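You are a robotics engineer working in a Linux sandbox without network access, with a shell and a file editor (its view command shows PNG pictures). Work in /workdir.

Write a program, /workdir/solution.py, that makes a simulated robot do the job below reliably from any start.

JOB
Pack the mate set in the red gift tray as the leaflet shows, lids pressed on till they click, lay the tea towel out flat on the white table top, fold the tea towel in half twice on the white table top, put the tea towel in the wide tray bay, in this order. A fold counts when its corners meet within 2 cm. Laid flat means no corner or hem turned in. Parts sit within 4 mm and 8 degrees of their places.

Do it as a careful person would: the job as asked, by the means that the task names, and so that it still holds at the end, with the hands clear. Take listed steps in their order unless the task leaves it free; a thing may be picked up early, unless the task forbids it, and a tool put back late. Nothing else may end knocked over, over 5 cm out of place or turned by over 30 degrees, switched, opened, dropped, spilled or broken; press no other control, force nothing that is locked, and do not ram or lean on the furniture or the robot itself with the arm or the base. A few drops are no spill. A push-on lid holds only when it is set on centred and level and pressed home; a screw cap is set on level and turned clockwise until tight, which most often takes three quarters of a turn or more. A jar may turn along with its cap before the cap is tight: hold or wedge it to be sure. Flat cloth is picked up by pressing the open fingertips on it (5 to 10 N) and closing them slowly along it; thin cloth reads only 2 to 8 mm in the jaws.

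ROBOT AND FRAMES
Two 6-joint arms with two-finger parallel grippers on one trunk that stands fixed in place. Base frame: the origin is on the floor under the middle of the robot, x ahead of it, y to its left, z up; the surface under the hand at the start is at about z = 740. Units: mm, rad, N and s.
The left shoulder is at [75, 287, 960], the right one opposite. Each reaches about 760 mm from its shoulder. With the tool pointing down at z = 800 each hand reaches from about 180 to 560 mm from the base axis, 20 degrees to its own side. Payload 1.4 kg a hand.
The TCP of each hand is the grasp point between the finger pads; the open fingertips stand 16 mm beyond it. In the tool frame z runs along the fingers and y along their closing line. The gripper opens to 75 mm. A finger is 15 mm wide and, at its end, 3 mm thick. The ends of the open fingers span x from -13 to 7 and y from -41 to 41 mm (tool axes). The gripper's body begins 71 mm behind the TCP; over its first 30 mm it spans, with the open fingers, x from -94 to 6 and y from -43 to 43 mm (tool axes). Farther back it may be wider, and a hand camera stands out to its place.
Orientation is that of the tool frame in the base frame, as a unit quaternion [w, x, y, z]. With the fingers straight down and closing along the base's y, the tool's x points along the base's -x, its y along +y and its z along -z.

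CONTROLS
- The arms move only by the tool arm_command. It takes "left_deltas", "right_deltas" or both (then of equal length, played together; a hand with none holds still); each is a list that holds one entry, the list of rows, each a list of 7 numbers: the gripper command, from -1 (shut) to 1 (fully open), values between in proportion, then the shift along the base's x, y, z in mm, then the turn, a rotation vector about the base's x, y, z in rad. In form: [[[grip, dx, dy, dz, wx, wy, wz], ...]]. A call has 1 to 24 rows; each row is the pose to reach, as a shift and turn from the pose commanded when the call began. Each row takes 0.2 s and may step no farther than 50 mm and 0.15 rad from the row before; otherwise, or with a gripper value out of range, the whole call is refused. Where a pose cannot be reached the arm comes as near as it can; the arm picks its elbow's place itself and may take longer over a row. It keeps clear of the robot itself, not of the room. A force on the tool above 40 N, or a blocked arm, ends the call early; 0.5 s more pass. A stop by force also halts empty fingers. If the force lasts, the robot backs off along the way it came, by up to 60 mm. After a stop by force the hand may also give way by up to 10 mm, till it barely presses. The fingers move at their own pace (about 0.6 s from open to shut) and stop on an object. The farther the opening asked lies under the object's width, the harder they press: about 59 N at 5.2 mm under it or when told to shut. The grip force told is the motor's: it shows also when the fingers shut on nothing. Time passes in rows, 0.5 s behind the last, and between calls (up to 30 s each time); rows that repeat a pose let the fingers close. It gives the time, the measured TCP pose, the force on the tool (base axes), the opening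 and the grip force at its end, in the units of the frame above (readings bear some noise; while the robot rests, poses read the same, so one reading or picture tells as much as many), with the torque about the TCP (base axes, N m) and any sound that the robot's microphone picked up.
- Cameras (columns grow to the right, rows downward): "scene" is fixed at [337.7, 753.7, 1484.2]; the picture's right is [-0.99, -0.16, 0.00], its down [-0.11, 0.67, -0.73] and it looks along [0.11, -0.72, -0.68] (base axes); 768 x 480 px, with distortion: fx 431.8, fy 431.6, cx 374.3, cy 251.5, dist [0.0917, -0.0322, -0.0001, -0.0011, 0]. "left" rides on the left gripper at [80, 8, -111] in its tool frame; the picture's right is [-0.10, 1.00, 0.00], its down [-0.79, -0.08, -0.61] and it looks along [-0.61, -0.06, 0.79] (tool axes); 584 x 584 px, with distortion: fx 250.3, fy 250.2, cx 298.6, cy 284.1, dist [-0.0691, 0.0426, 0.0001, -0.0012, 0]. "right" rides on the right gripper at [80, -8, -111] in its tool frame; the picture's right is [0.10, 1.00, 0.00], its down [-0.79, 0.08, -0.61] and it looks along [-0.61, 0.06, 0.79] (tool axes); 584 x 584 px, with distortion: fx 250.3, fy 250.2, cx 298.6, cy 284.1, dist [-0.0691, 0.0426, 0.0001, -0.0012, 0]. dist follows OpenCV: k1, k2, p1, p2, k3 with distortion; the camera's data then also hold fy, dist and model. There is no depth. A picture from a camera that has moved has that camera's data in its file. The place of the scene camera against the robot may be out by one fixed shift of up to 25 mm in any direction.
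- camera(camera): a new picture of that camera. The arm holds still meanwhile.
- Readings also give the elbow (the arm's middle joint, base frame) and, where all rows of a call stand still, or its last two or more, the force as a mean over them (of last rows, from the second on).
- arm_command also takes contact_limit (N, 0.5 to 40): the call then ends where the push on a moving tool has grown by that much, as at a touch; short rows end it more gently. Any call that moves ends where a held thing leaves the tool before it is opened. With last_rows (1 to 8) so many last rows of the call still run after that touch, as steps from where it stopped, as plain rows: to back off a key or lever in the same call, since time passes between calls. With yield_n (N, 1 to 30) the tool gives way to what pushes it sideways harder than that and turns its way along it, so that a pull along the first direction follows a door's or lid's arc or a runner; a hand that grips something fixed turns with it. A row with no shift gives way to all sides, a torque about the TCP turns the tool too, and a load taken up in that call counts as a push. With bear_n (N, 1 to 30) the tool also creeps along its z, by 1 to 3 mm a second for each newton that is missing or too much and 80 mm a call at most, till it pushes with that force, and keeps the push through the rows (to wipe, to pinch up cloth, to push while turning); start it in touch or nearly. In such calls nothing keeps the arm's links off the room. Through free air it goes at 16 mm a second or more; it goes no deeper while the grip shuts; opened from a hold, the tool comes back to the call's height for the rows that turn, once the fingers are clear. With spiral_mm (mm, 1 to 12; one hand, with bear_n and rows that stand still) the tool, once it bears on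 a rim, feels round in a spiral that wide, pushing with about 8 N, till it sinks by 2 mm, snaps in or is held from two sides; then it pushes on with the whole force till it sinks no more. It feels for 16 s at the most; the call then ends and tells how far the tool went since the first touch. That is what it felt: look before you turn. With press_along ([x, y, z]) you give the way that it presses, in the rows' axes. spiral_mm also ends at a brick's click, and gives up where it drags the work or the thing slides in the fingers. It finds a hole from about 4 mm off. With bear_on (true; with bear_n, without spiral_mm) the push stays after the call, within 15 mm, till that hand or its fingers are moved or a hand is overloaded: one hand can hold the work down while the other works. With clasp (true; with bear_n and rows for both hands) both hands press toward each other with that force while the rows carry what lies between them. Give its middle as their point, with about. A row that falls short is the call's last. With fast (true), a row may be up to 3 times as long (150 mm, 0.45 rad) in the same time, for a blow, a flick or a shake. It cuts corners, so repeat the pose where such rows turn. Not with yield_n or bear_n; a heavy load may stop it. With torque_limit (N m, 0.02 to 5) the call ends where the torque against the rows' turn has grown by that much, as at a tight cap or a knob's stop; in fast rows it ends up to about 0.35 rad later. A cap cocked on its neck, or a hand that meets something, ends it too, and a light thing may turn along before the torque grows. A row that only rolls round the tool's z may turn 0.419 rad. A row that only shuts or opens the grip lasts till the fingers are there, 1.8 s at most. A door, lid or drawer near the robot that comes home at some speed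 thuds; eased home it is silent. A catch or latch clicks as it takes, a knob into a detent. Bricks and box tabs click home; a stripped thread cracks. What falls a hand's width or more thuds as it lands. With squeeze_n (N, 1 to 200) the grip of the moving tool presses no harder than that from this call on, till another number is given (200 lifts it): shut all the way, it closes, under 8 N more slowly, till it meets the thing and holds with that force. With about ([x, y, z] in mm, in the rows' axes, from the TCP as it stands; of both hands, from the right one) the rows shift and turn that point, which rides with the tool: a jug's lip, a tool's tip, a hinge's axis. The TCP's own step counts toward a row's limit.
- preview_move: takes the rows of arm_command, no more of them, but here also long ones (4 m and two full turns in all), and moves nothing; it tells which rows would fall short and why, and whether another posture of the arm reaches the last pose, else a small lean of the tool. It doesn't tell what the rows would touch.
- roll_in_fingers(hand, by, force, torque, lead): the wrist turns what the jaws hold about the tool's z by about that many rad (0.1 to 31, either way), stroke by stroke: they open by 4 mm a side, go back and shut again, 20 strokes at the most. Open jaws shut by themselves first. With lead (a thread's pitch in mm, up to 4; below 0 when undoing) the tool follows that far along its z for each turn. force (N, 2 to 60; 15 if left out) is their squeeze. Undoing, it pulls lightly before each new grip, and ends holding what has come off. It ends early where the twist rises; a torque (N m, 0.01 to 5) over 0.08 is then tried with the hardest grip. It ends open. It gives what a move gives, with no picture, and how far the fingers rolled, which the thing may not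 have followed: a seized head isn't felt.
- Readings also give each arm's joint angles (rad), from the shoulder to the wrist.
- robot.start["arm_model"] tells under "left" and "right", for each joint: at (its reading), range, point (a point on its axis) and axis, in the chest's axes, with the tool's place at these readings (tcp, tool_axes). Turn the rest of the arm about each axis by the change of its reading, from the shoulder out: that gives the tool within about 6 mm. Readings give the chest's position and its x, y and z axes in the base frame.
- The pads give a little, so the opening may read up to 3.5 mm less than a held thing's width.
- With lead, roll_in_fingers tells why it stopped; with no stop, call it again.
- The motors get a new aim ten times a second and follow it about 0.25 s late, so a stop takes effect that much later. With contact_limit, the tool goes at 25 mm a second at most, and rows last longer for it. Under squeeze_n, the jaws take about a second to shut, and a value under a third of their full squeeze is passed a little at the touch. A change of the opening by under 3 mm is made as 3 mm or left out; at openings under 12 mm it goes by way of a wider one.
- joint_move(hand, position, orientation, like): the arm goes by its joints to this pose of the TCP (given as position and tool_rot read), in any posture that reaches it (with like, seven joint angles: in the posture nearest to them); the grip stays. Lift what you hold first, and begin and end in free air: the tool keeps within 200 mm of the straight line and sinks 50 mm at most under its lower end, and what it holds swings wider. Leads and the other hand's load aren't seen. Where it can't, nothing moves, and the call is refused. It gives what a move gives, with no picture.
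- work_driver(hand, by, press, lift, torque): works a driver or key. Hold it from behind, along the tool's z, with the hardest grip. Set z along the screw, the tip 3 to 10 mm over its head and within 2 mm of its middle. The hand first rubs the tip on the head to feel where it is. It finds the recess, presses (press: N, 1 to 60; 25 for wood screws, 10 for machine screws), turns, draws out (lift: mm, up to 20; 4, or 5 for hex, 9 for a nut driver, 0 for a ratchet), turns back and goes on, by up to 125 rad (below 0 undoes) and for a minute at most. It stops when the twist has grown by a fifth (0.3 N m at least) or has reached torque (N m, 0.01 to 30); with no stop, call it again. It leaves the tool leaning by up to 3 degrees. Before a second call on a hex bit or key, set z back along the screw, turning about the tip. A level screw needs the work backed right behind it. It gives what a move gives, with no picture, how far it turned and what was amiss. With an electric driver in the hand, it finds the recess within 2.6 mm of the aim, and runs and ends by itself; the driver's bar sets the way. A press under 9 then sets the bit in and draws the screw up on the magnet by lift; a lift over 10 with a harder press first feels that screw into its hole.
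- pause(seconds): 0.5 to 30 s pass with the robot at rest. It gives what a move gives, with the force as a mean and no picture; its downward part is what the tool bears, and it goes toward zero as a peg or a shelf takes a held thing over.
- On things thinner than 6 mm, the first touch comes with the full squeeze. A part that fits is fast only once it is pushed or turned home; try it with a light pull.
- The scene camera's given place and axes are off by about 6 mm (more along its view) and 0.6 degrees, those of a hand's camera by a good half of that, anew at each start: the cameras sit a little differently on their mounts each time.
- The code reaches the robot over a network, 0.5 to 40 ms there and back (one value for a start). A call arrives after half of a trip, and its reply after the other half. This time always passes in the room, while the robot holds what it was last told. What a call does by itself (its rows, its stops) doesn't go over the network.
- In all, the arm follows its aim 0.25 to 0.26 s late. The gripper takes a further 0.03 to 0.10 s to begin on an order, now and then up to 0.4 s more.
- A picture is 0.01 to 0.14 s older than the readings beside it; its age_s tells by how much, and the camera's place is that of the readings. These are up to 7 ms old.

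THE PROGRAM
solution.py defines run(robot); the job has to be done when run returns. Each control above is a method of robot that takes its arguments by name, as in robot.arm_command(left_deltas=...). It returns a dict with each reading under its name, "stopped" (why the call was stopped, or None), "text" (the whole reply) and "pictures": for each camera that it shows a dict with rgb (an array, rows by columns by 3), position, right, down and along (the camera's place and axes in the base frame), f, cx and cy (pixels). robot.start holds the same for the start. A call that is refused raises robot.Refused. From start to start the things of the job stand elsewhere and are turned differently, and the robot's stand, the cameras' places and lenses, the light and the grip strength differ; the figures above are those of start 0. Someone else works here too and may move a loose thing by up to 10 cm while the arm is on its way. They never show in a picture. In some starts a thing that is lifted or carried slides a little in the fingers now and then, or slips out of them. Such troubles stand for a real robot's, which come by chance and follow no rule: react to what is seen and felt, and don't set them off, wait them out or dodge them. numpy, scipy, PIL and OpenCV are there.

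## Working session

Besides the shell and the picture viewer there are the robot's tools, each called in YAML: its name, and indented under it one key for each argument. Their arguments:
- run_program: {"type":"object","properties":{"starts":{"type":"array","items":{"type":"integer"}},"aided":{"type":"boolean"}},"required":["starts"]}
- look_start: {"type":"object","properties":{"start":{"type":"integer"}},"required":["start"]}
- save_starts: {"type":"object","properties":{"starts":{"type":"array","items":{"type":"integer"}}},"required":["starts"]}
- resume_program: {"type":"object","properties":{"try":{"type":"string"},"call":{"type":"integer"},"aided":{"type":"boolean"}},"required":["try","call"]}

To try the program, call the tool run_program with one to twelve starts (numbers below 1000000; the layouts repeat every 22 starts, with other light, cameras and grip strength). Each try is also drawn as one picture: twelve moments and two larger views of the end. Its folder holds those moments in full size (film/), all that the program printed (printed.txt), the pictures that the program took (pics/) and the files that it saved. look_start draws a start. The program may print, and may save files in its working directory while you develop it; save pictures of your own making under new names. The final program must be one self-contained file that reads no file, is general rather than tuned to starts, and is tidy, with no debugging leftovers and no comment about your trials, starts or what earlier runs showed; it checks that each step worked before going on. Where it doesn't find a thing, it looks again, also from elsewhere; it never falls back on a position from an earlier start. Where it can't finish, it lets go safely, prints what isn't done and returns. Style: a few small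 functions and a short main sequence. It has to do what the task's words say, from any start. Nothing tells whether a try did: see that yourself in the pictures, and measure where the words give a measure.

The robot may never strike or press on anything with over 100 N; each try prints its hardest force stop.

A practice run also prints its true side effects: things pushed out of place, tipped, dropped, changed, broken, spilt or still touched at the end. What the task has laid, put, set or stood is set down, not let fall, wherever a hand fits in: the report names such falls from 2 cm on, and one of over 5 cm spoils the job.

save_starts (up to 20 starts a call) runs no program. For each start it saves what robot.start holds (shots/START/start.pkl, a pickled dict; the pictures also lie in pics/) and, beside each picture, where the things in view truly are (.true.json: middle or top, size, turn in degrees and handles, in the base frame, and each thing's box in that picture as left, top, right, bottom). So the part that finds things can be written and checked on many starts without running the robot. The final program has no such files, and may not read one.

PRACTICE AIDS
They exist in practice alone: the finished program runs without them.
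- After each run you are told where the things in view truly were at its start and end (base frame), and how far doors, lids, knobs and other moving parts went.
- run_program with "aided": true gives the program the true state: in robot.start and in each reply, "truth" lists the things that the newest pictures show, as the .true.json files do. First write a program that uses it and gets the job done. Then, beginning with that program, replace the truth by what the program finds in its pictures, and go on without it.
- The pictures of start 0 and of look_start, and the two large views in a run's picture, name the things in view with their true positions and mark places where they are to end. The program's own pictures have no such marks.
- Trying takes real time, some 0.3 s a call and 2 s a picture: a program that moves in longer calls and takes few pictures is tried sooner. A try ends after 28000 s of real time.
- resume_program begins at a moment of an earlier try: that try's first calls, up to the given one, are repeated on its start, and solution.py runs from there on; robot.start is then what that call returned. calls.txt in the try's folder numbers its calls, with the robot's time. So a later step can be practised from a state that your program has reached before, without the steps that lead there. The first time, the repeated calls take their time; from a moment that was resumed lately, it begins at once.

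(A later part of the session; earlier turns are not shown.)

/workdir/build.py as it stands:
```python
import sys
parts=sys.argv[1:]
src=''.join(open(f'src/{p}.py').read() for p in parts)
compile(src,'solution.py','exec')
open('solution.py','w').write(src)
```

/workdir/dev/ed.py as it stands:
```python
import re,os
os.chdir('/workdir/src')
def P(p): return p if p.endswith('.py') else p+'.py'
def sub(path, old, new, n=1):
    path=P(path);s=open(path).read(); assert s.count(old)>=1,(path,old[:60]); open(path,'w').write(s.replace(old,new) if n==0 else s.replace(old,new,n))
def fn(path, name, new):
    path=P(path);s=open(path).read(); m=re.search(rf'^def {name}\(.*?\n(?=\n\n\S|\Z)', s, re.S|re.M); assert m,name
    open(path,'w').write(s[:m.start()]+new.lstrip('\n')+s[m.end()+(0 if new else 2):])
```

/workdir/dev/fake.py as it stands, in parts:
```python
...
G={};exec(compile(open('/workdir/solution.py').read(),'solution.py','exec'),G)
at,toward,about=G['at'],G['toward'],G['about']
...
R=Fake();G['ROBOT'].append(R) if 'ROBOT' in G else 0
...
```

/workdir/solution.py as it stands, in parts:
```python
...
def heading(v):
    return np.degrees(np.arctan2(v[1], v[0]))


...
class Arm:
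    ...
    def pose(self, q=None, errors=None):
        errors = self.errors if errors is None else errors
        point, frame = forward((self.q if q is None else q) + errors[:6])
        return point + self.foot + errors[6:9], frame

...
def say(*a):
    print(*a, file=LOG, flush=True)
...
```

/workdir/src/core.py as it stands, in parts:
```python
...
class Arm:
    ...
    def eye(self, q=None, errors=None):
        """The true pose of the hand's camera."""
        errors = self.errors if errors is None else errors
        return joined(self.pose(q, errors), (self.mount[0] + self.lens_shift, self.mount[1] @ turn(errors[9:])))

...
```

```bash
cd /workdir; cat src/pack.py; cat dev/fake.py dev/dry8.py dev/dry9.py
```

```text
# ---------------------------------------------------------------- packing the set

PARTS = [(kind, colour) for kind in ("tin", "lid") for colour in ("green", "pink", "orange")] + [("cup", "cup")]
PATIENCE = 1200.0  # seconds; after that a doubtful step is reported instead of being done again
PAD = np.array([-3.0, 0.0, 10.0])
GRIP_HEIGHTS = {"tin": 56, "cup": 47, "lid": 11}
SEAT_HEIGHTS = {"tin": TRAY_FLOOR, "cup": TRAY_FLOOR, "lid": TRAY_FLOOR + 78}
PLAY_IN_HAND = {"tin": [3, 3, 2, 2, 2, 0], "cup": [2, 2, 1, 1, 1, 0], "lid": [2, 2, 1, 0, 0, 0]}
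STRAW_SEAT = np.array([-90.0, -122.6, 29.0]), about(2, np.pi / 2)
STRAW_GRIP = np.array([-3.0, 0, 8]), np.diag([1.0, -1, -1])
SURVEY_LOOKS = [(130, 90, 230, -10, 32), (130, -100, 230, 10, 32), (90, 0, 290, 0, 25), (150, 190, 230, -20, 35),
                (150, -200, 230, 20, 35), (-40, -20, 280, 0, 8)]


class Bench:
    """The arms, and what is known about the table, the tray and the parts of the set."""

    def __init__(self, left, right, tray):
        self.left, self.right, self.tray, self.poses, self.packed = left, right, tray, {}, []
        self.table_edge = None

    @property
    def tray_edge(self):
        """The y of the tray's left side. The towel is worked on between there and the table's left edge."""
        return placed(self.tray, TRAY_CORNERS)[:, 1].max()

    @property
    def right_edge(self):
        """The y at which the right end of the spread towel is to lie."""
        return max(self.tray_edge + 50, -70)

    @property
    def late(self):
        return max(self.left.time, self.right.time) > PATIENCE

    def doubt(self, reason):
        """Gives up the present try, unless it is too late for another."""
        if not self.late:
            raise Trouble(reason)
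        print(f"In doubt: {reason}.")

    def tops(self, *left_out):
        return np.reshape([placed(pose, HEIGHTS[key[0]] * UP) for key, pose in self.poses.items() if key not in left_out], (-1, 3))

    def seat(self, key, tray=None):
        return joined(tray or self.tray, (at(RINGS[key[1]], SEAT_HEIGHTS[key[0]]), np.eye(3)))

    def look_for(self, view, keys):
        """Notes where these parts are now, as far as the picture shows them. Returns those that it shows."""
        seen = {key: spot(view, *key, *((self.poses[key][0], 130) if key in self.poses else (self.tray[0] + [200, 0, 0], 380)))
                for key in keys}
        say('look_for', {k: p and p[0] for k, p in seen.items()})  #D
        seen = {key: pose for key, pose in seen.items() if pose}
        self.poses.update(seen)
        return list(seen)

    def survey(self, keys):
        """Looks from one place after another until these parts are found."""
        for key in keys:
            self.poses.pop(key, None)
        for *offset, yaw, tilt in SURVEY_LOOKS:
            if missing := [key for key in keys if key not in self.poses]:
                self.look_for(look_from(self.right, placed(self.tray, offset), yaw, tilt), missing)

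    def tray_in(self, view):
        """The tray's pose as this picture shows it; looks from higher up if the tray has been moved."""
        for key, pose in self.poses.items():
            view.hide(placed(pose, np.vstack([circle(z * UP, RADIUS + 2.5) for z in (20 * (key in self.packed), HEIGHTS[key[0]] + 2)])))
        pose, share = max((fit([view], tray_outline, self.tray, [8, 8, 3, 1, 1, 2], reaches) for reaches in ((10, 5, 3, 2), (24, 12, 6, 3, 2))),
                          key=lambda found: found[1])
        say('tray_in', pose[0], np.degrees(turn_vector(pose[1])), round(share, 2))  #D
        if share < 0.4:
            return None
        self.place_tray(pose)
        return pose

    def place_tray(self, pose):
        self.tray = at(pose[0], TABLE), about(2, np.radians(heading(pose[1][:, 0])))
        self.poses.update({key: self.seat(key) for key in self.packed})

    def find_tray_again(self):
        rise(self.right, 930)
        for *offset, yaw, tilt in TRAY_LOOKS[self.right.name]:
            if pose := find_tray(look_from(self.right, self.tray[0] + offset + 40 * UP, yaw, tilt), self.tray[0], 0.45):
                return self.place_tray(pose)
        raise Trouble("the tray is not to be seen")


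def clearance(pose, tops):
    """How far the hand and its camera's view stay from the table, the robot and parts with these tops."""
    centres = placed(pose, HAND_BALLS[:, :3])
    offsets = centres[:, None] - tops
    apart = np.hypot(np.maximum(length(offsets[..., :2]) - RADIUS, 0), np.maximum(offsets[..., 2], 0))
    return min(off_base(pose), (np.c_[apart, centres[:, 2] - TABLE + 8].min(1) - HAND_BALLS[:, 3]).min())


def handiest(arm, poses, tops):
    """Of these poses of the hand, the least awkward one that is in reach and clear of the other parts."""
    def cost(pose):
        joints = np.degrees(arm.joints(*pose))
        lean = np.degrees(np.arccos(-pose[1][2, 2]))
        return lean + 0.15 * abs(joints[5]) + 0.2 * abs(joints[4]) + 4 * max(0, 12 - clearance(pose, tops))

    poses = [(p, f) for p, f in poses if arm.reaches(p, f, 0.07) and arm.reaches(p + 50 * UP, f)]
    if not poses:
        raise Trouble(f"it is out of the {arm.name} hand's reach")
    return min(poses, key=cost)


def rise(arm, height):
    if arm.point[2] < height - 5:
        move(arm, at(arm.point, height), within=20)


def cross_to(arm, goal, tops, hanging):
    """Takes the hand, and what hangs that far below it, over the parts that stand in its way."""
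    way = line(arm.point, goal[0], 20)
    in_way = length(way[:, None, :2] - tops[:, :2]).min(0) < 90
    height = max(max([TABLE + 36, *tops[in_way, 2]]) + 14 + hanging, goal[0][2])
    rise(arm, height)
    travel({arm: [(at(goal[0], height), goal[1]), goal]})


def grip_on(point, frame):
    return point - frame @ PAD, frame


def come_over(bench, key):
    """Brings the open hand over a part, following it if it is moved. Returns the frame for the grip, or None."""
    arm, kind = bench.right, key[0]
    for _ in range(5):
        before = bench.poses[key]
        point = placed(before, GRIP_HEIGHTS[kind] * UP)
        frames = [facing(arm.bearing(point) + yaw, tilt) for yaw in range(-60, 61, 10) for tilt in range(0, 56, 3)]
        hand, frame = handiest(arm, [grip_on(point, frame) for frame in frames], bench.tops(key))
        hover = at(hand, before[0][2] + HEIGHTS[kind] + 45) + 20 * unit(at(frame[:, 0], 0))
        cross_to(arm, (hover, frame), bench.tops(), 20)
        TAG[0] = 'hover ' + ' '.join(key)  #D
        if key not in bench.look_for(View(arm), [other for other in bench.poses if other == key or other[0] != "lid" and other not in bench.packed]):
            return None
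        if length(bench.poses[key][0] - before[0]) < 15:
            return frame
    return None


def take(bench, key):
    """Grips a part. Returns its pose in the hand, or None."""
    arm, kind = bench.right, key[0]
    arm.gap = 72
    if (frame := come_over(bench, key)) is None:
        return None
    for above in (HEIGHTS[kind] - GRIP_HEIGHTS[kind] + 16, 0):
        before = bench.poses[key]
        move(arm, *grip_on(placed(before, GRIP_HEIGHTS[kind] * UP) + above * UP, frame), step=15, within=4)
        TAG[0] = 'at ' + ' '.join(key)  #D
        if bench.look_for(View(arm), [key]) and length(bench.poses[key][0] - before[0]) > 15:
            return None
    move(arm, *grip_on(placed(bench.poses[key], GRIP_HEIGHTS[kind] * UP), frame), within=4)
    fingers({arm: 0}, rows=4)
    if not holds(arm):
        return None
    held = joined(undone(arm.pose()), bench.poses[key])
    held = held[0] - [0, placed(held, GRIP_HEIGHTS[kind] * UP)[1], 0], held[1]
    TAG[0] = 'shut ' + ' '.join(key)  #D
    return in_hand(View(arm), key, held, 0.55)


def holds(arm):
    return 44 < arm.opening < 60


def in_hand(view, key, held, least):
    """The pose of a held part in the hand: as the picture shows it if it does, else as it was."""
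    pose, share = settle(view, *key, joined(view.hand, held), PLAY_IN_HAND[key[0]])
    seen = joined(undone(view.hand), pose)
    say('in_hand', seen[0], seen[0] - held[0], np.degrees(turn_vector(seen[1] @ held[1].T)), round(share, 2))  #D
    return seen if share > least else held


def way_in(kind, seat, forward_way):
    """Poses and pushes that lead a part into its seat. A tin goes in tipped, its leading edge first."""
    if kind == "lid":
        return [((placed(seat, z * UP), seat[1]), push) for z, push in zip((14, 11, 8, 6, 4, 2, 1, 1, 1), (0, 0, 0, 1, 2, 4, 6, 7, 7))]
    if kind == "cup":
        return [((placed(seat, z * UP), seat[1]), push) for z, push in zip(np.linspace(28, -1, 12), np.linspace(0, 3, 12))]
    steps = [(-4.5, 27, 10, 0), (-4.5, 18, 10, 0), (2, 15.5, 10, 1), (2, 12, 0, 2), (0, -1, 0, 3), (0, -1, 0, 3)]
    way = []
    for ahead, height, tip, push in [steps[0], *np.vstack([line(*pair, 5)[1:] for pair in zip(steps, steps[1:])])][:-2]:
        tipped = turn(np.cross(UP, forward_way) * np.radians(tip))
        way.append(((placed(seat, height * UP) + (RADIUS + ahead) * forward_way - tipped @ forward_way * RADIUS, tipped @ seat[1]), push))
    return way


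def put_in(bench, key, held):
    """Carries a held part to its seat and puts it in, or a lid on. Tells whether it got there."""
    arm, kind = bench.right, key[0]
    tops, seat = bench.tops(key, ("tin", key[1])), bench.seat(key)
    spun = [joined((seat[0], about(2, np.radians(spin))), undone(held)) for spin in range(0, 360, 8)]
    spin = seat[1].T @ handiest(arm, spun, tops)[1] @ held[1]

    def rows_for(tray):
        seat = joined(bench.seat(key, tray), (np.zeros(3), spin))
        way = way_in(kind, seat, -unit(at(joined(seat, undone(held))[1][:, 0], 0)))
        return [joined(pose, undone(held)) for pose, _ in way], [push for _, push in way]

    for attempt in range(5):
        point, frame = rows_for(bench.tray)[0][0]
        if length((point - arm.point)[:2]) > 25:
            cross_to(arm, (point + 14 * UP, frame), bench.tops(key), arm.point[2] - joined(arm.pose(), held)[0][2] + 4)
        else:
            move(arm, at(arm.point, point[2] + 8), step=15)
        for look in range(5):
            if not holds(arm):
                return False
            TAG[0] = 'over ' + ' '.join(key)  #D
            view = View(arm)
            held = in_hand(view, key, held, 0.6 if kind == "tin" else 0.8)
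            bench.poses[key] = joined(view.hand, held)
            if not (tray := bench.tray_in(view)):
                bench.find_tray_again()
                break
            rows, pushes = rows_for(tray)
            miss = placed(rows[0], held[0]) - bench.poses[key][0]
            say('miss', miss, true_miss(key))  #D
            if look == 4 or length(miss[:2]) < 2 and abs(miss[2]) < 6:
                play({arm: rows}, pushes=pushes)
                short = joined(arm.pose(), held)[0][2] - bench.seat(key, tray)[0][2]
                say('short', short)  #D
                ease(arm)
                if kind == "lid" or short < 5 and holds(arm):
                    return True
                break
            move(arm, *rows[0], step=10, within=20)
    return False


def let_go(arm, gap):
    fingers({arm: gap})
    move(arm, arm.point + 55 * UP, step=20, within=20)


def press_lid(bench, key):
    """Presses with both fingertips on a lid that lies on its tin."""
    arm, top = bench.right, placed(bench.seat(key), HEIGHTS["lid"] * UP)
    frames = [facing(arm.bearing(top) + yaw, tilt) for yaw in range(-60, 61, 10) for tilt in range(-12, 31, 3)]
    point, frame = handiest(arm, [tip_at(top, frame) for frame in frames], bench.tops(key, ("tin", key[1])))
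    arm.gap = 28
    travel({arm: [(point + z * UP, frame) for z in (40, 20)]}, 20, 4)
    play({arm: [(point + z * UP, frame) for z in (14, 9, 5, 3, *[0] * 8)]}, pushes=[0, 0, 0, 2, 6, 11, 16, 21, 25, 28, 28, 28])
    TAG[0] = 'pressed ' + ' '.join(key)  #D
    ease(arm)
    move(arm, arm.point + 45 * UP, step=20, within=20)


def pack_part(bench, key):
    """Packs one part. If it does not go home, it is taken afresh."""
    arm, clicks = bench.right, bench.right.clicks
    for _ in range(5):
        if key not in bench.poses:
            bench.survey([key])
        if key in bench.poses and (held := take(bench, key)):
            taken = arm.pose()
            with suppress(Trouble):
                if put_in(bench, key, held):
                    TAG[0] = 'in ' + ' '.join(key); say('true', true_miss(key))  #D
                    let_go(arm, 68)
                    bench.poses[key] = bench.seat(key)
                    TAG[0] = 'set ' + ' '.join(key); view = View(arm); say('SET', key, true_miss(key), key[0] == 'lid' and (p := spot(view, *key, bench.poses[key][0], 130)) and p[0] - bench.poses[key][0], SCORE)  #D
                    for _ in range(2):
                        if key[0] == "lid" and arm.clicks == clicks:
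                            press_lid(bench, key)
                    if key[0] == "lid" and arm.clicks == clicks:
                        say('RESULT no click', key)  #D
                        continue
                    TAG[0] = 'done ' + ' '.join(key); View(arm); say('DONE', key, true_miss(key))  #D
                    return bench.packed.append(key)
            say('RESULT not home', key, arm.opening)  #D
            if holds(arm):
                cross_to(arm, (taken[0] + 20 * UP, taken[1]), bench.tops(key), GRIP_HEIGHTS[key[0]] + 15)
                move(arm, *taken, step=10)
        let_go(arm, 72)
        bench.poses.pop(key, None)
    raise Trouble(f"the {'mate' if key[0] == 'cup' else key[1]} {key[0]} is not packed")


def rolled(bench, straw, held):
    """The handiest pose of the hand that holds the straw so; the straw may roll about its own axis."""
    poses = [joined((straw[0], straw[1] @ about(0, np.radians(roll))), undone(held)) for roll in range(-40, 41, 2)]
    return handiest(bench.right, poses, bench.tops())


def find_straw(bench):
    for *offset, yaw, tilt in SURVEY_LOOKS[1:] + SURVEY_LOOKS[:1]:
        view = look_from(bench.right, placed(bench.tray, offset), yaw, tilt)
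        for height in (30, 9):
            if straw := spot_straw(view, placed(bench.tray, [130, -40, height]), 300):
                return straw
    raise Trouble("the straw is not to be seen")


def take_straw(bench, straw):
    """Grips the straw. Returns its pose in the hand, or None."""
    arm = bench.right
    arm.gap = 36
    for above in (55, 22):
        point, frame = rolled(bench, straw, STRAW_GRIP)
        cross_to(arm, (point + above * UP, frame), bench.tops(), 20)
        TAG[0] = 'hover straw'  #D
        before, straw = straw, spot_straw(View(arm), straw[0], 60)
        say('straw', straw and straw[0], SCORE)  #D
        if not straw or above < 30 and length(straw[0] - before[0]) > 15:
            return None
    move(arm, *rolled(bench, straw, STRAW_GRIP), step=10, within=3)
    fingers({arm: 0}, rows=4)
    held = joined(undone(arm.pose()), straw)
    return (held[0] * [1, 0, 1], STRAW_GRIP[1]) if arm.opening > 3 else None


def lay_straw(bench, held):
    """Lays the held straw in the clips."""
    arm = bench.right
    point, frame = rolled(bench, joined(bench.tray, STRAW_SEAT), held)
    cross_to(arm, (point + 22 * UP, frame), bench.tops(), 25)
    for look in range(5):
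        if arm.opening < 3:
            return
        TAG[0] = 'over straw'  #D
        view = View(arm)
        straw, share = fit([view], straw_outline, joined(view.hand, held), [4, 0.5, 1.5, 0, 2, 0.5], (10, 4, 2))
        held = joined(undone(view.hand), straw) if share > 0.3 else held
        view.hide(placed(straw, np.vstack([circle([x, 0, 0], 8) for x in (-75, 72)])))
        if not (tray := bench.tray_in(view)):
            bench.find_tray_again()
            return lay_straw(bench, held)
        point, frame = rolled(bench, joined(tray, STRAW_SEAT), held)
        say('miss', point - arm.point, held[0], share, true_miss('straw'))  #D
        if look and length((point - arm.point)[:2]) < 1.5:
            break
        move(arm, point + 11 * UP, frame, step=10, within=20)
    play({arm: [(point + z * UP, frame) for z in (8, 5, 2, 0, -2, -2)]}, pushes=0)
    ease(arm)


def pack_straw(bench):
    arm, straw = bench.right, None
    for _ in range(5):
        if held := take_straw(bench, straw or find_straw(bench)):
            lay_straw(bench, held)
        let_go(arm, 30)
        TAG[0] = 'done straw'  #D
        view = View(arm)
        straw = spot_straw(view, placed(bench.tray, STRAW_SEAT[0]), 40)
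        seat = joined(bench.tray_in(view) or bench.tray, STRAW_SEAT)
        say('DONE straw', straw and placed(undone(seat), straw[0]), SCORE, true_miss('straw'))  #D
        if straw and length((straw[0] - seat[0])[:2]) < 2.6 and straw[1][:, 0] @ seat[1][:, 0] > 0.997:
            return
    raise Trouble("the straw does not lie in its clips")


def pack_set(bench):
    bench.survey(PARTS)
    for key in PARTS:
        pack_part(bench, key)
    pack_straw(bench)
"""a crude stand-in robot for dry runs of the towel code"""
import sys,pickle,numpy as np,cv2,os
from scipy.spatial.transform import Rotation as Ro
os.chdir('/tmp')
G={};exec(compile(open('/workdir/solution.py').read(),'solution.py','exec'),G)
at,toward,about=G['at'],G['toward'],G['about']
class Fake:
    class Refused(Exception):pass
    def __init__(s):
        s.start=pickle.load(open('/workdir/shots/0/start.pkl','rb'));s.st={k:v for k,v in s.start.items()};s.t=0;s.calls=0
        s.mount={n:G['joined'](G['undone'](s.pose(n)),G['camera_pose'](s.start['pictures'][n])) for n in('left','right')}
        s.towel=(at([208,-70],742),about(2,np.pi/2)@about(0,np.pi));s.size=(460,345);s.rays={}
    def pose(s,n):
        w,x,y,z=s.st[n+'_tool_rot'];return np.array(s.st[n+'_position'],float),Ro.from_quat([x,y,z,w]).as_matrix()
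    def reply(s):
        s.calls+=1;c=[G['placed'](s.towel,p).tolist() for p in([0,0,0],[460,0,0],[460,345,0],[0,345,0])]
        return dict(s.st,time_s=s.t,stopped=None,text='',truth=[dict(name='tea towel',own_corners=c,lies_open=1,centre=[0,0,0],top_z=745),dict(name='red gift tray',centre=[360,-390,757])])
    def arm_command(s,**k):
        for n in('left','right'):
            if n+'_deltas' in k:
                rows=np.array(k[n+'_deltas'][0]);assert 1<=len(rows)<=24 and np.isfinite(rows).all()
                p,f=s.pose(n);r=rows[-1];x,y,z,w=Ro.from_matrix(G['turn'](r[4:])@f).as_quat()
                s.st[n+'_position']=p+r[1:4];s.st[n+'_tool_rot']=[w,x,y,z];s.st[n+'_opening']=max(2,(r[0]+1)*37.5);s.st[n+'_grasp_force']=50*(r[0]<-.9)
        s.t+=.5+.2*len(rows);return s.reply()
    def camera(s,camera):
        P=dict(s.start['pictures'][camera])
        if camera!='scene':
            p,f=G['joined'](s.pose(camera),s.mount[camera]);P.update(position=p,right=f[:,0],down=f[:,1],along=f[:,2])
            if camera not in s.rays:
                uv=np.stack(np.meshgrid(np.arange(584.),np.arange(584.)),-1).reshape(-1,1,2)
                s.rays[camera]=np.c_[cv2.undistortPoints(uv,np.array([[P['f'],0,P['cx']],[0,P['fy'],P['cy']],[0,0,1]]),np.array(P['dist'],float))[:,0],np.ones(len(uv))]
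            d=s.rays[camera]@f.T;g=p+d*(742-p[2])/np.minimum(d[:,2:],-.01);x,y,_=G['placed'](G['undone'](s.towel),g).T
            on=(x>0)&(x<s.size[0])&(y>0)&(y<s.size[1]);e=np.minimum(x,460-x)
            gr=((e>18.6)&(e<34.6))|((e>46)&(e<53))|((e>80)&((((x-101.5+32.125)%64.25-32.125)/8.2)**2+(((y-48+41.5)%83-41.5)/15.8)**2<1))
            im=np.full((len(g),3),185,np.uint8);im[on]=200;im[on&gr]=(50,120,70);P['rgb']=im.reshape(584,584,3)
        return dict(s.reply(),pictures={camera:P})
R=Fake();G['ROBOT'].append(R) if 'ROBOT' in G else 0
class B:pass
b=B();b.left,b.right=G['Arm'](R,'left'),G['Arm'](R,'right');b.tray=np.array([360.,-390,740]),np.eye(3);b.tray_edge=-178;b.right_edge=-70;b.d=np.zeros(3)
from fake import *
G['BENCH'].append(b)
for te,side,tx in ((-178,'hems',360),(-78,'crease',310)):
    b.tray_edge=te;b.right_edge=max(te+50,-70);b.tray=np.array([tx,te-212,740.]),np.eye(3)
    G['V'].update(lays=2,cheat=True,side=side,aside=18);G['TAG'][0]='T'
    R.towel=(at([208,b.right_edge+10],742),about(2,np.pi/2)@about(0,np.pi));R.size=(460,345)
    four=G['spread'](b,False);print([f[0] for f in four],R.t)
    c,t,g=G['overview'](b)
    y=G['take_diagonal'](b,[],g);print(y.values(),R.t);print(G['lay_out'](b,{b.left:0,b.right:0},'near'),G['take_free_corner'](b),R.t);G['release']([b.left,b.right])
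    old=G['stretch']
    def stretch(*a):
        r=old(*a);y=r[b.right];R.towel=(at([430,y-29],742),about(2,np.pi/2));R.size=(460,172)
        return {b.right:y,b.left:y+402}
    G['stretch']=stretch;G['table_edge']=lambda *a:te+705
    t=G['first_fold'](b,four);print([f[0] for f in t],R.t);G['stretch']=old
    o=G['shove']
    def shove(*a,**k):
        m=o(*a,**k);R.towel=G['joined'](m,R.towel);return m
    G['shove']=shove
    c=G['second_fold'](b,t);print(c[0],R.t);R.size=(230,172)
    h=G['take_packet'](b,c);print(h[0]);e=G['lay_on_rim'](b,h);print(e[0],R.t)
    R.towel=G['joined'](e,(np.array([0,-86,0.]),np.eye(3)))
    G['draw_into_bay'](b,e);G['shove']=o
from fake import *
B=G['Bench'](b.left,b.right,b.tray)
for tr in ([310,-390],[360,-390],[310,-290],[360,-290],[310,-340]):
  B.tray=np.array([*tr,740.]),np.eye(3);B.packed=[k for k in G['PARTS'][:3]];B.poses={k:B.seat(k) for k in B.packed}
  for k in G['PARTS'][3:6]:
    B.poses[k]=B.seat(k);G['press_lid'](B,k);B.packed.append(k);a=B.right;print(tr,k,a.point,np.degrees(a.q),np.degrees(np.arccos(-a.frame[2,2])).round(),G['off_base']((a.point-45*G['UP'],a.frame)).round())
```

```bash
cd /workdir/dev; cat > dry10.py <<'E'
from fake import *
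import traceback
np.set_printoptions(precision=1,suppress=True,linewidth=200)
G['STOP']=1e9
for te,tx in ((-178,360),(-78,310)):
    b=G['Bench'](G['Arm'](R,'left'),G['Arm'](R,'right'),(np.array([tx,te-212.5,740.]),np.eye(3)));b.d=np.zeros(3)
    G['BENCH'].append(b);G['TAG'][0]='T';G['say']('=====',te)
    R.towel=(at([208,b.right_edge+10],742),about(2,np.pi/2)@about(0,np.pi));R.size=(460,345)
    four=G['spread'](b,False);print('spread',[f[0] for f in four],R.t)
    c,g=G['overview'](b)
    for edge in('near','far'):
        y=G['take_edge'](b,G['edge_ends'](c,g,edge));print(edge,y.values(),G['lay_out'](b,y,edge),R.t);G['release'](b,b.right,b.left)
    y=G['take_diagonal'](b,[],g);print(y.values(),R.t);print(G['lay_out'](b,{b.left:0,b.right:0},'near'),G['take_free_corner'](b),R.t);G['release'](b,b.left,b.right)
    y=G['take_diagonal'](b,c,g);print(y.values(),R.t);G['release'](b,b.left,b.right)
    y=G['take_heap'](b,g);print(y.values(),R.t);G['release'](b,b.left,b.right)
    print('uncurl',G['uncurl'](b,four[2]._replace(point=four[2].point+[0,40,0])).openness,R.t)
    old=G['stretch']
    def stretch(*a):
        r=old(*a);y=r[b.right];R.towel=(at([430,y-29],742),about(2,np.pi/2));R.size=(460,172)
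        return {b.right:y,b.left:y+402}
    G['stretch']=stretch;G['table_edge']=lambda *a:te+705
    t=G['first_fold'](b,[f.point for f in four[2:]]);print('fold1',t[0],G['heading'](t[1][:,0]),R.t);G['stretch']=old
    o=G['shove']
    def shove(arm,end,*a,**k):
        m=o(arm,end,*a,**k);R.towel=G['joined'](G['joined'](m,G['undone'](end)),R.towel);print('  shove',end[0],'->',m[0],round(G['heading'](m[1][:,0])));return m
    G['shove']=shove
    c=G['second_fold'](b,t);print('fold2',c[0],G['heading'](c[1][:,0]),R.t);R.size=(230,172)
    h=G['take_packet'](b,c);print('held',h[0],'tips',G['tips'](b.left));e=G['lay_on_rim'](b,h);print('rim',e[0],G['heading'](e[1][:,0]),'bay',G['placed'](b.tray,G['BAY']),R.t)
    R.towel=G['joined'](e,(np.array([0,-86,0.]),np.eye(3)))
    G['draw_into_bay'](b,e);G['shove']=o;print(R.t)
E
time python3 dry10.py; grep -a -E '^(RESULT|=====|STATE|FLAT|under|shove)' /tmp/log.txt | cut -c1-200
```

```text
spread [array([208. , -59.5, 744. ]), array([207.8, 399.4, 744. ]), array([551.2, -59.6, 744. ]), array([552.5, 399.5, 744. ])] 7.8999999999999995
near dict_values([np.float64(0.008301871021899387), np.float64(-0.5587025983320473)]) 566.774138535663 68.39999999999998
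far dict_values([np.float64(0.004050119145006192), np.float64(-0.1706706653730521)]) 565.9431089390185 121.10000000000002
dict_values([0.3931266062222676, 0]) 218.10000000000008
551.5240154440988 0.006064026006868062 254.90000000000012
dict_values([np.float64(-0.001213468245225613), 0]) 306.2000000000001
dict_values([0, -0.4339530516528214]) 387.7000000000001
uncurl 0 448.1000000000001
fold1 [342.8 403.4 742. ] -89.97924520585728 529.0999999999998
  shove [342.8 403.2 742. ] -> [306.6 551.2 742. ] -86
fold2 [342.1  92.4 742. ] 94.38926903873859 567.9999999999997
  shove [342.1  92.4 742. ] -> [430.1 452.9 742. ] -179
  shove [429.3 454.1 742. ] -> [429.7 475.  742. ] 180
held [100.  -57.2 742. ] tips [325.1 534.8 752. ]
rim [ 477.7 -220.1  742. ] 180.0 bay [ 360.  -301.5  745. ] 624.8999999999995
  shove [ 474.1 -220.5  742. ] -> [ 477.8 -307.1  742. ] 180
637.5999999999995
spread [array([207.9, -17.6, 744. ]), array([207.9, 441.6, 744. ]), array([551.8, -17.4, 744. ]), array([551.5, 441.5, 744. ])] 651.1999999999994
near dict_values([np.float64(0.008821420251081236), np.float64(0.0018846017048588237)]) 563.9574441566535 712.0999999999991
far dict_values([np.float64(-0.23933978338789075), np.float64(-0.11709730723094935)]) 559.0552883728269 769.9999999999985
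dict_values([-30.016275133276622, 0]) 866.9999999999982
550.06230024834 -0.25187640714332815 901.0999999999981
dict_values([np.float64(-0.18827831408543716), 0]) 948.1999999999978
dict_values([0, -0.5058471883197626]) 1031.7999999999975
uncurl 0 1089.2999999999972
fold1 [342.7 503.4 742. ] -90.00696096719011 1171.8999999999985
  shove [342.8 503.2 742. ] -> [305.5 650.7 742. ] -86
fold2 [341.1 192.  742. ] 94.40522375059905 1211.1999999999987
  shove [341.1 192.  742. ] -> [429.3 548.4 742. ] -179
  shove [428.3 549.5 742. ] -> [427.7 573.5 742. ] 180
held [100.  -57.2 742. ] tips [325.2 632.7 755.7]
rim [ 429.3 -125.   742. ] 180.0 bay [ 310.  -201.5  745. ] 1273.8999999999987
  shove [ 426.2 -125.3  742. ] -> [ 426.7 -207.7  742. ] 180
1286.7999999999986
===== -178
STATE 0 ([-5, -6, -4, -4, -6, -5], [1, 1, 1, 1], 1, 745) []
FLAT 0 ([-5, -6, -4, -4, -6, -5], [1, 1, 1, 1], 1, 745)
RESULT lay near 567
RESULT lay far 566
RESULT lay near 552
RESULT uncurl 0 [551.2 -19.6] T 1.0 ([-5, -6, -4, -4, -6, -5], [1, 1, 1, 1], 1, 745)
RESULT uncurl 1 [551.2 -19.6] T 1.0 ([-5, -6, -4, -4, -6, -5], [1, 1, 1, 1], 1, 745)
RESULT uncurl 2 [551.2 -19.6] T 1.0 ([-5, -6, -4, -4, -6, -5], [1, 1, 1, 1], 1, 745)
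RESULT hems 427 427 [[430, -57], [430, 403], [85, 403], [85, -56]]
RESULT end [343.9 -56.8 742. ] 90 width 164 prior [350.5 -58. ] 91
under -0.5 1.0 167.0
RESULT end [342.8 403.4 742. ] -90 width 167 prior [340.9 406.9] -89
under -0.9 1.0 170.0
RESULT fold1 [[0.0], [0.0]] 03:[345,0,0] 12:[345,0,0] 32:[0,-460,0] max 575
RESULT end [342.8 403.2 742. ] -90 width 167 prior [342.8 403.4] -90
RESULT edge 705.0 way 146 03:[345,0,0] 12:[345,0,0] 32:[0,-460,0] max 575
shove [-29.7 146.1   0. ] 5 miss [ 1.4  2.  -1.6] 0
RESULT end [306.5 551.4 742. ] -86 width 167 prior [306.6 551.2] -86
RESULT edge 705.0 way -2 03:[343,26,0] 12:[343,26,0] 32:[35,-458,0] max 575
RESULT end [342.   92.3 742. ] 94 width 167 prior [342.5  87.8] 94
under -1.1 0.0 170.0
RESULT held 2 35 4 depth 20 yaw 4
RESULT laid2 03:[343,26,0] 12:[343,26,0] 32:[35,-458,0] max 575
RESULT end [342.1  92.4 742. ] 94 width 167 prior [342.   92.3] 94
under -0.8 1.0 170.0
RESULT fold2 [np.float64(0.0), np.float64(0.0), np.float64(1.0)] 03:[343,26,0] 12:[343,26,0] 32:[35,-458,0] max 575 745
shove [-37.6 283.6   0. ] 86 miss [-2.1  0.9 -5.5] 1
RESULT end [429.3 454.1 742. ] -179 width 167 prior [430.1 452.9] -179
RESULT turned way 21 swing 1 x 328 03:[-3,344,0] 12:[-3,344,0] 32:[459,5,0] max 575
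shove [-1. 21.  0.] -1 miss [ 1.3  1.4 -4.7] 0
RESULT end [429.7 475.1 742. ] 180 width 168 prior [429.7 475. ] 180
RESULT turned way -1 swing 0 x 330 03:[0,344,0] 12:[0,344,0] 32:[459,0,0] max 575
RESULT held 2 35 10 depth 23 yaw 0
RESULT carried 03:[0,344,0] 12:[0,344,0] 32:[459,0,0] max 575
RESULT on rim 03:[0,344,0] 12:[0,344,0] 32:[459,0,0] max 575
RESULT end [ 474.1 -220.5  742. ] 180 width 159 prior [ 477.7 -220.1] 180
under -0.7 1.0 170.0
RESULT bay [-1.9 86. ] 0 [0.] 03:[0,345,0] 12:[0,345,0] 32:[460,0,0] max 575 745
shove [  1.9 -86.    0. ] 0 miss [ 1.8 -0.6 -1.6] 0
RESULT end [ 479.5 -306.9  742. ] 180 width 165 prior [ 477.8 -307.1] 180
under -0.6 1.0 170.0
RESULT bay [ 3.5 -0.3] 0 [0.] 03:[0,344,0] 12:[0,344,0] 32:[459,0,0] max 575 745
RESULT place [[121, 80, -3], [-338, 80, -3], [-338, -264, -3], [121, -264, -3]]
===== -78
STATE 0 ([-5, -6, -4, -4, -6, -5], [1, 1, 1, 1], 1, 745) []
FLAT 0 ([-5, -6, -4, -4, -6, -5], [1, 1, 1, 1], 1, 745)
RESULT lay near 564
RESULT lay far 559
RESULT lay near 550
RESULT uncurl 0 [551.8  22.6] T 1.0 ([-5, -6, -4, -4, -6, -5], [1, 1, 1, 1], 1, 745)
RESULT uncurl 1 [551.8  22.6] T 1.0 ([-5, -6, -4, -4, -6, -5], [1, 1, 1, 1], 1, 745)
RESULT uncurl 2 [551.8  22.6] T 1.0 ([-5, -6, -4, -4, -6, -5], [1, 1, 1, 1], 1, 745)
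RESULT hems 427 427 [[430, 43], [430, 503], [85, 503], [85, 43]]
RESULT end [342.9  42.9 742. ] 90 width 167 prior [346.2  39.4] 91
under -0.8 1.0 170.0
RESULT end [342.7 503.4 742. ] -90 width 167 prior [337.  504.3] -89
under -0.5 1.0 170.0
RESULT fold1 [[0.0], [0.0]] 03:[345,0,0] 12:[345,0,0] 32:[0,-460,0] max 575
RESULT end [342.8 503.2 742. ] -90 width 167 prior [342.7 503.4] -90
RESULT edge 705.0 way 146 03:[345,0,0] 12:[345,0,0] 32:[0,-460,0] max 575
shove [-29.7 146.1   0. ] 5 miss [ 0.4  1.6 -4. ] 0
RESULT end [305.4 650.7 742. ] -86 width 167 prior [305.5 650.7] -86
RESULT edge 705.0 way -2 03:[343,26,0] 12:[343,26,0] 32:[35,-458,0] max 575
RESULT end [341.1 191.8 742. ] 94 width 168 prior [341.2 187.1] 94
under -0.9 1.0 170.0
RESULT held 2 35 28 depth 20 yaw 4
RESULT laid2 03:[343,26,0] 12:[343,26,0] 32:[35,-458,0] max 575
RESULT end [341.1 192.  742. ] 94 width 167 prior [341.1 191.8] 94
under -0.8 1.0 170.0
RESULT fold2 [np.float64(0.0), np.float64(0.0), np.float64(0.0)] 03:[343,26,0] 12:[343,26,0] 32:[35,-458,0] max 575 745
shove [-36.5 284.    0. ] 86 miss [ -1.6  -1.2 -10.1] 1
RESULT end [428.3 549.5 742. ] -179 width 168 prior [429.3 548.4] -179
RESULT turned way 25 swing 1 x 327 03:[-3,344,0] 12:[-3,344,0] 32:[459,5,0] max 575
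shove [-1.  25.5  0. ] -1 miss [ 0.2 -0.2 -7.8] 0
RESULT end [427.6 573.3 742. ] 180 width 167 prior [427.7 573.5] 180
RESULT turned way 0 swing 0 x 328 03:[0,344,0] 12:[0,344,0] 32:[459,0,0] max 575
RESULT held 2 35 37 depth 23 yaw 0
RESULT carried 03:[0,344,0] 12:[0,344,0] 32:[459,0,0] max 575
RESULT on rim 03:[0,344,0] 12:[0,344,0] 32:[459,0,0] max 575
RESULT end [ 426.2 -125.3  742. ] 180 width 159 prior [ 429.3 -125. ] 180
under -0.7 1.0 170.0
RESULT bay [ 0.2 81.2] 0 [0.] 03:[0,345,0] 12:[0,345,0] 32:[460,0,0] max 575 745
shove [ -0.2 -81.2   0. ] 0 miss [ 0.7 -1.2  1.5] 0
RESULT end [ 428.5 -207.5  742. ] 180 width 165 prior [ 426.7 -207.7] 180
under -0.5 1.0 170.0
RESULT bay [ 2.5 -1. ] 0 [0.] 03:[0,344,0] 12:[0,344,0] 32:[459,0,0] max 575 745
RESULT place [[119, 80, -3], [-340, 80, -3], [-340, -264, -3], [119, -264, -3]]
real	0m39.548s
user	0m34.928s
sys	0m1.221s
```

```bash
cd /workdir/dev; cat q9.py | head -60; cat ../src/tray.py
```

```text
from c1 import *
S=load('core','vision','tray','towel')
np.set_printoptions(precision=1,suppress=True,linewidth=200)
import sys
for run in sys.argv[1:]:
    L=data(run);L=[e for e in L if e['cam']!='scene']
    ov=[e for e in L if e['tag']=='T overview']
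    for k in range(4,len(ov),4):
        seen=[]
        for e in ov[k:k+4]:
            v=replay(S,e);del S.SCORE[:]
            seen+=[(S.length(c.point-v.eye[0]),c) for c in S.corners_in(v)]
        t=[th(e,'tea towel') for e in ov[k:k+4] if th(e,'tea towel')][0];C=np.array(t['own_corners'])+e['d']
        out=[]
        for j in range(4):
            near=sorted([(d,c) for d,c in seen if S.length((c.point-C[j])[:2])<70],key=lambda s:s[0])
            if near:c=near[0][1];o=S.placed(S.undone(c),C[j]);out.append(f"{j}:{''.join('TEO'[c.openness] for d,c in near)}({o[0]:.0f},{o[1]:.0f},z{C[j][2]-741:.0f})")
        print(run,k//4,t['lies_open'],*out)
    for e in L:
        if e['tag'] in('T aim','T slide','T fold2 done'):
            v=replay(S,e);t=th(e,'tea towel');C=np.array(t['own_corners'])+e['d']
            for c in S.corners_in(v):
                if S.length(c.point-v.eye[0])<400:
                    u=S.corner_under(v,c);near=[j for j in range(4) if S.length((C[j]-c.point)[:2])<70]
                    print('   ',e['tag'],'TEO'[c.openness],'under',S.placed(S.undone(c),u)[:2],'true',{j:S.placed(S.undone(c),C[j])[:2].round().astype(int).tolist() for j in near})


# ---------------------------------------------------------------- the tray, and the arms' errors

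TRAY_HALF = np.array([150.0, 212.5, 0.0])
TRAY_CORNERS = TRAY_HALF * [[1, 1, 0], [-1, 1, 0], [-1, -1, 0], [1, -1, 0]]
TRAY_FLOOR, TRAY_RIM, RING_TOP, CLIP_TOP = 5.0, 30.5, 26.2, 32.8
RINGS = {"green": (95, -82), "pink": (95, -166), "orange": (5, -82), "cup": (5, -166)}
RING_SIZE = 33.2, 28.2
CLIPS = [(-90, -90.2), (-90, -165.2)]
TRAY_LOOKS = {"right": [(-70, 0, 250, 0, 0), (-30, 20, 230, -85, 0), (-50, 10, 230, -30, 10), (-20, -40, 220, 35, 12),
                        (-10, -20, 260, 5, 15)],
              "left": [(-30, 250, 220, -75, 22), (-50, 200, 210, -50, 20), (30, 210, 190, -100, 22), (0, 160, 220, -75, 20),
                       (20, 280, 240, -85, 30)]}
BAY = np.array([0.0, 89.0, TRAY_FLOOR])


def tray_red(view):
    return (view.r - view.g > 0.55) & (view.g - view.b < 0.22) & (view.g - view.b > -0.4) & (view.free > 0)


def tray_sides(eye, layer):
    """The tray's silhouette: the foot of the sides that face the eye, the rim of the others."""
    curves = []
    for start, end in zip(TRAY_CORNERS, np.roll(TRAY_CORNERS, -1, 0)):
        middle = (start + end) / 2
        height = 1 if (eye - middle) @ middle > 0 else TRAY_RIM
        curves.append((line(start, end, 42)[1:-1] + height * UP, layer))
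    return curves


def tray_outline(view, eye):
    bright, red = view.rgb[..., 1] * 1.5, view.r - view.g
    curves = tray_sides(eye, red)
    for ring in RINGS.values():
        front, top = heading(eye[:2] - ring), at(ring, RING_TOP)
        curves += [(circle(top, RING_SIZE[0]), bright), (circle(top, RING_SIZE[1])[::-1], bright),
                   (circle(at(ring, TRAY_FLOOR), RING_SIZE[0], front - 60, front + 60, 10), -red)]
    for clip in CLIPS:
        for side in (1, -1):
            for start, end in (([15.8, -1.5], [15.8, 1.5]), ([12, 4.2], [9, 4.2]), ([9, -4.2], [12, -4.2])):
                curves.append((at(clip, CLIP_TOP) + side * line(at(start, 0), at(end, 0), 2), bright))
    return curves


def find_tray(view, near, least=0.65):
    """The tray's pose from a picture that shows most of it within a hand's length of this point, or None."""
    steps = np.arange(-400, 401, 5.0)
    spots = np.stack(np.meshgrid(steps, steps, [0], indexing="ij"), -1)[:, :, 0]
    red = sample((tray_red(view) - 0.4) * view.free, view.project(at(near, TABLE + 25) + spots)).astype(np.float32)
    best = []
    for yaw in np.radians(np.arange(-24, 25, 4)):
        beyond = (np.abs(spots[26:-26, 26:-26] @ about(2, yaw)) - TRAY_HALF)[..., :2].max(-1)
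        score = cv2.matchTemplate(red, np.float32(np.where(beyond < 0, 1, -1.0 * (beyond < 35))), cv2.TM_CCORR)
        best.append((score.max(), yaw, steps[54 + np.array(np.unravel_index(score.argmax(), score.shape))]))
    _, yaw, shift = max(best, key=lambda entry: entry[0])
    spread, smooth = [30, 30, 20, 5, 5, 5], cv2.blur(np.float32(tray_red(view)), (5, 5))
    guess = at(near[:2] + shift, TABLE), about(2, yaw)
    guess, _ = fit([view], lambda _, eye: tray_sides(eye, smooth), guess, spread, (24, 12))
    pose, share = fit([view], tray_outline, guess, spread, (10, 6, 3, 2))
    return pose if share > least else None


def finger_outline(view, _):
    dark, curves = -2 * view.rgb[..., 0], []
    for side in (1, -1):
        inside, outside = finger_edges(side, view.arm.opening)
        for points in (line(*inside[::-1], 12), line(*outside[:2], 10)[1:-1], line(*outside[1:], 8)[1:]):
            curves.append((points[::-side], dark))
    return curves


def calibrate_camera(arm, views):
    """Finds the camera's place from where it sees the fingers, and its white from the table."""
    shifts, whites = [], []
    for view in views:
        free, view.free = view.free, np.ones_like(view.free)
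        pose, share = fit([view], finger_outline, view.hand, [4, 4, 4, 0.5, 0.5, 0.5], (10, 4, 2))
        view.free = free
        shifts += [placed(undone(view.hand), pose[0])] * int(1 + 10 * share ** 4)
        pale = view.rgb[(view.rgb.max(2) < 1.22 * view.rgb.min(2)) & (free > 0) & (view.rgb.max(2) < 1.3)]
        whites.append(pale[pale[:, 1] > np.percentile(pale[:, 1], 50)])
    arm.lens_shift = arm.lens_shift - np.median(shifts, 0)
    arm.white = arm.white * np.median(np.vstack(whites), 0)


def calibrate_arm(arm, sightings, tray):
    """Finds the arm's errors, and the tray's pose unless given, from (joint angles, tray as the camera saw it)."""
    spread = np.r_[np.radians([1, 1, 1, 3, 3, 3]), 10, 10, 10, np.radians([0.4] * 3)]

    def tray_for(x):
        return tray or (at(x[12:14] * 300, TABLE), about(2, x[14] / 10))

    def misses(x):
        return np.array([(placed(joined(arm.eye(q, x[:12] * spread), seen), TRAY_CORNERS)
                          - placed(tray_for(x), TRAY_CORNERS)).ravel() for q, seen in sightings])

    x, scatter = np.zeros(15), np.full((len(sightings), 1), 10.0)
    for _ in range(4):
        x = least_squares(lambda x: np.r_[(misses(x) / scatter).ravel(), x], x).x
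        scatter = 2.5 + (misses(x) ** 2).mean(1, keepdims=True) / 2.5
    arm.errors = x[:12] * spread
    return tray_for(x), np.abs(misses(x)).max(1)


def look_from(arm, point, yaw, tilt):
    move(arm, point, arm.leaned(point, facing(yaw, tilt)), step=45, within=30)
    return View(arm)


def calibrate(arm, tray=None):
    """Looks at the tray from several sides and learns the arm's errors from it. Returns the tray's pose."""
    centre = tray[0] if tray else np.array([330.0, -340.0, TABLE])
    views, sightings = [], []
    for *offset, yaw, tilt in TRAY_LOOKS[arm.name] * 2:
        views.append(look_from(arm, centre + offset, yaw, tilt))
        seen = find_tray(views[-1], centre)
        say('tray', seen and seen[0], FITS[-1][1].sum() if FITS else '')  #D
        if seen:
            sightings.append((views[-1].q, joined(undone(views[-1].eye), seen)))
            centre = calibrate_arm(arm, sightings, tray)[0][0]
        if len(sightings) == 4:
            calibrate_camera(arm, views)
            found, misses = calibrate_arm(arm, sightings, tray)
            say('cal', found[0], np.degrees(arm.errors[:6]), arm.errors[6:9], arm.lens_shift, misses)  #D
            return found
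    raise Trouble(f"the {arm.name} camera does not find the tray")
```

```bash
cd /workdir/dev; python3 - <<'E'
from ed import *
sub('pack',"""self.tray[0], 0.45):
""","""self.tray[0], 0.45):
                say('RESULT tray again', pose[0] - self.tray[0], round(heading(pose[1][:, 0]) - heading(self.tray[1][:, 0]), 1))  #D
""")
E
cd ..; python3 build.py core vision tray parts pack towel hands fold main debug x32; python3 -m py_compile solution.py; cd dev; timeout 200 python3 q9.py 049_38 049_44 2>&1 | tail -20
```

```text
Traceback (most recent call last):
  File "/workdir/dev/q9.py", line 6, in <module>
    L=data(run);L=[e for e in L if e['cam']!='scene']
  File "/workdir/dev/c1.py", line 11, in data
    L=log(run);est=frame(run);t0=next(th(e,'red gift tray') for e in L if th(e,'red gift tray'))['centre']
  File "/workdir/dev/off.py", line 16, in log
    L=pickle.load(open(glob.glob(f'/workdir/runs/{run}')[0]+'/log.pkl','rb'))
                       ~~~~~~~~~~~~~~~~~~~~~~~~~~~~~~~~~^^^
IndexError: list index out of range
```

```bash
cd /workdir/dev; ls ../runs | grep -E '^04[9]|^05' | tr '\n' ' '; timeout 200 python3 q9.py 049_start38 049_start44 2>&1 | tail -30
```

```text
049_start36 049_start37 049_start38 049_start39 049_start40 049_start41 049_start42 049_start43 049_start44 049_start45 049_start46 049_start47 050_start1 050_start10 050_start11 050_start13 050_start14 050_start2 050_start3 050_start4 050_start5 050_start6 050_start8 050_start9 051_start15 051_start16 051_start17 051_start18 051_start19 051_start20 051_start21 051_start22 051_start25 051_start26 051_start29 051_start34 052_start10 052_start11 052_start12 052_start16 052_start18 052_start21 052_start3 052_start38 052_start4 052_start40 052_start6 052_start8 049_start38 1 0.93 0:OOOO(4,-12,z0) 1:OOOE(-9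,-6,z2)
049_start38 2 0.98 0:OOOO(7,-25,z0) 1:OOOO(-11,-8,z0) 2:O(-3,5,z4) 3:O(5,22,z0)
    T slide O under [-3.  0.] true {0: [19, -16], 3: [3, -14]}
    T slide O under [-18.6   0. ] true {0: [17, -18], 3: [2, -16]}
    T slide O under [-28.8   0. ] true {0: [17, -19], 3: [4, -16]}
    T aim O under [-0.7  0. ] true {1: [-6, -9], 2: [-7, -10]}
    T aim O under [-1.6  0. ] true {1: [-5, -10], 2: [-6, -11]}
    T fold2 done O under [-10.5   9. ] true {0: [-9, -7], 1: [-15, -3], 2: [-16, -3], 3: [-6, -3]}
049_start44 1 0.96 0:OOOO(1,-7,z0) 1:OOOO(-5,-10,z0) 2:O(-8,-4,z0) 3:E(29,18,z0)
    T slide O under [0. 0.] true {0: [7, -14], 3: [9, -12]}
    T slide O under [0. 0.] true {0: [8, -15], 3: [10, -13]}
    T slide O under [0. 0.] true {0: [8, -15], 3: [10, -13]}
    T aim O under [-3.  0.] true {1: [-7, -7], 2: [-9, -10]}
    T aim O under [-2.6  0. ] true {1: [-5, -7], 2: [-7, -10]}
    T fold2 done O under [-8.8  9. ] true {0: [-11, 2], 1: [-14, 2], 2: [-16, -2], 3: [-4, 3]}
```

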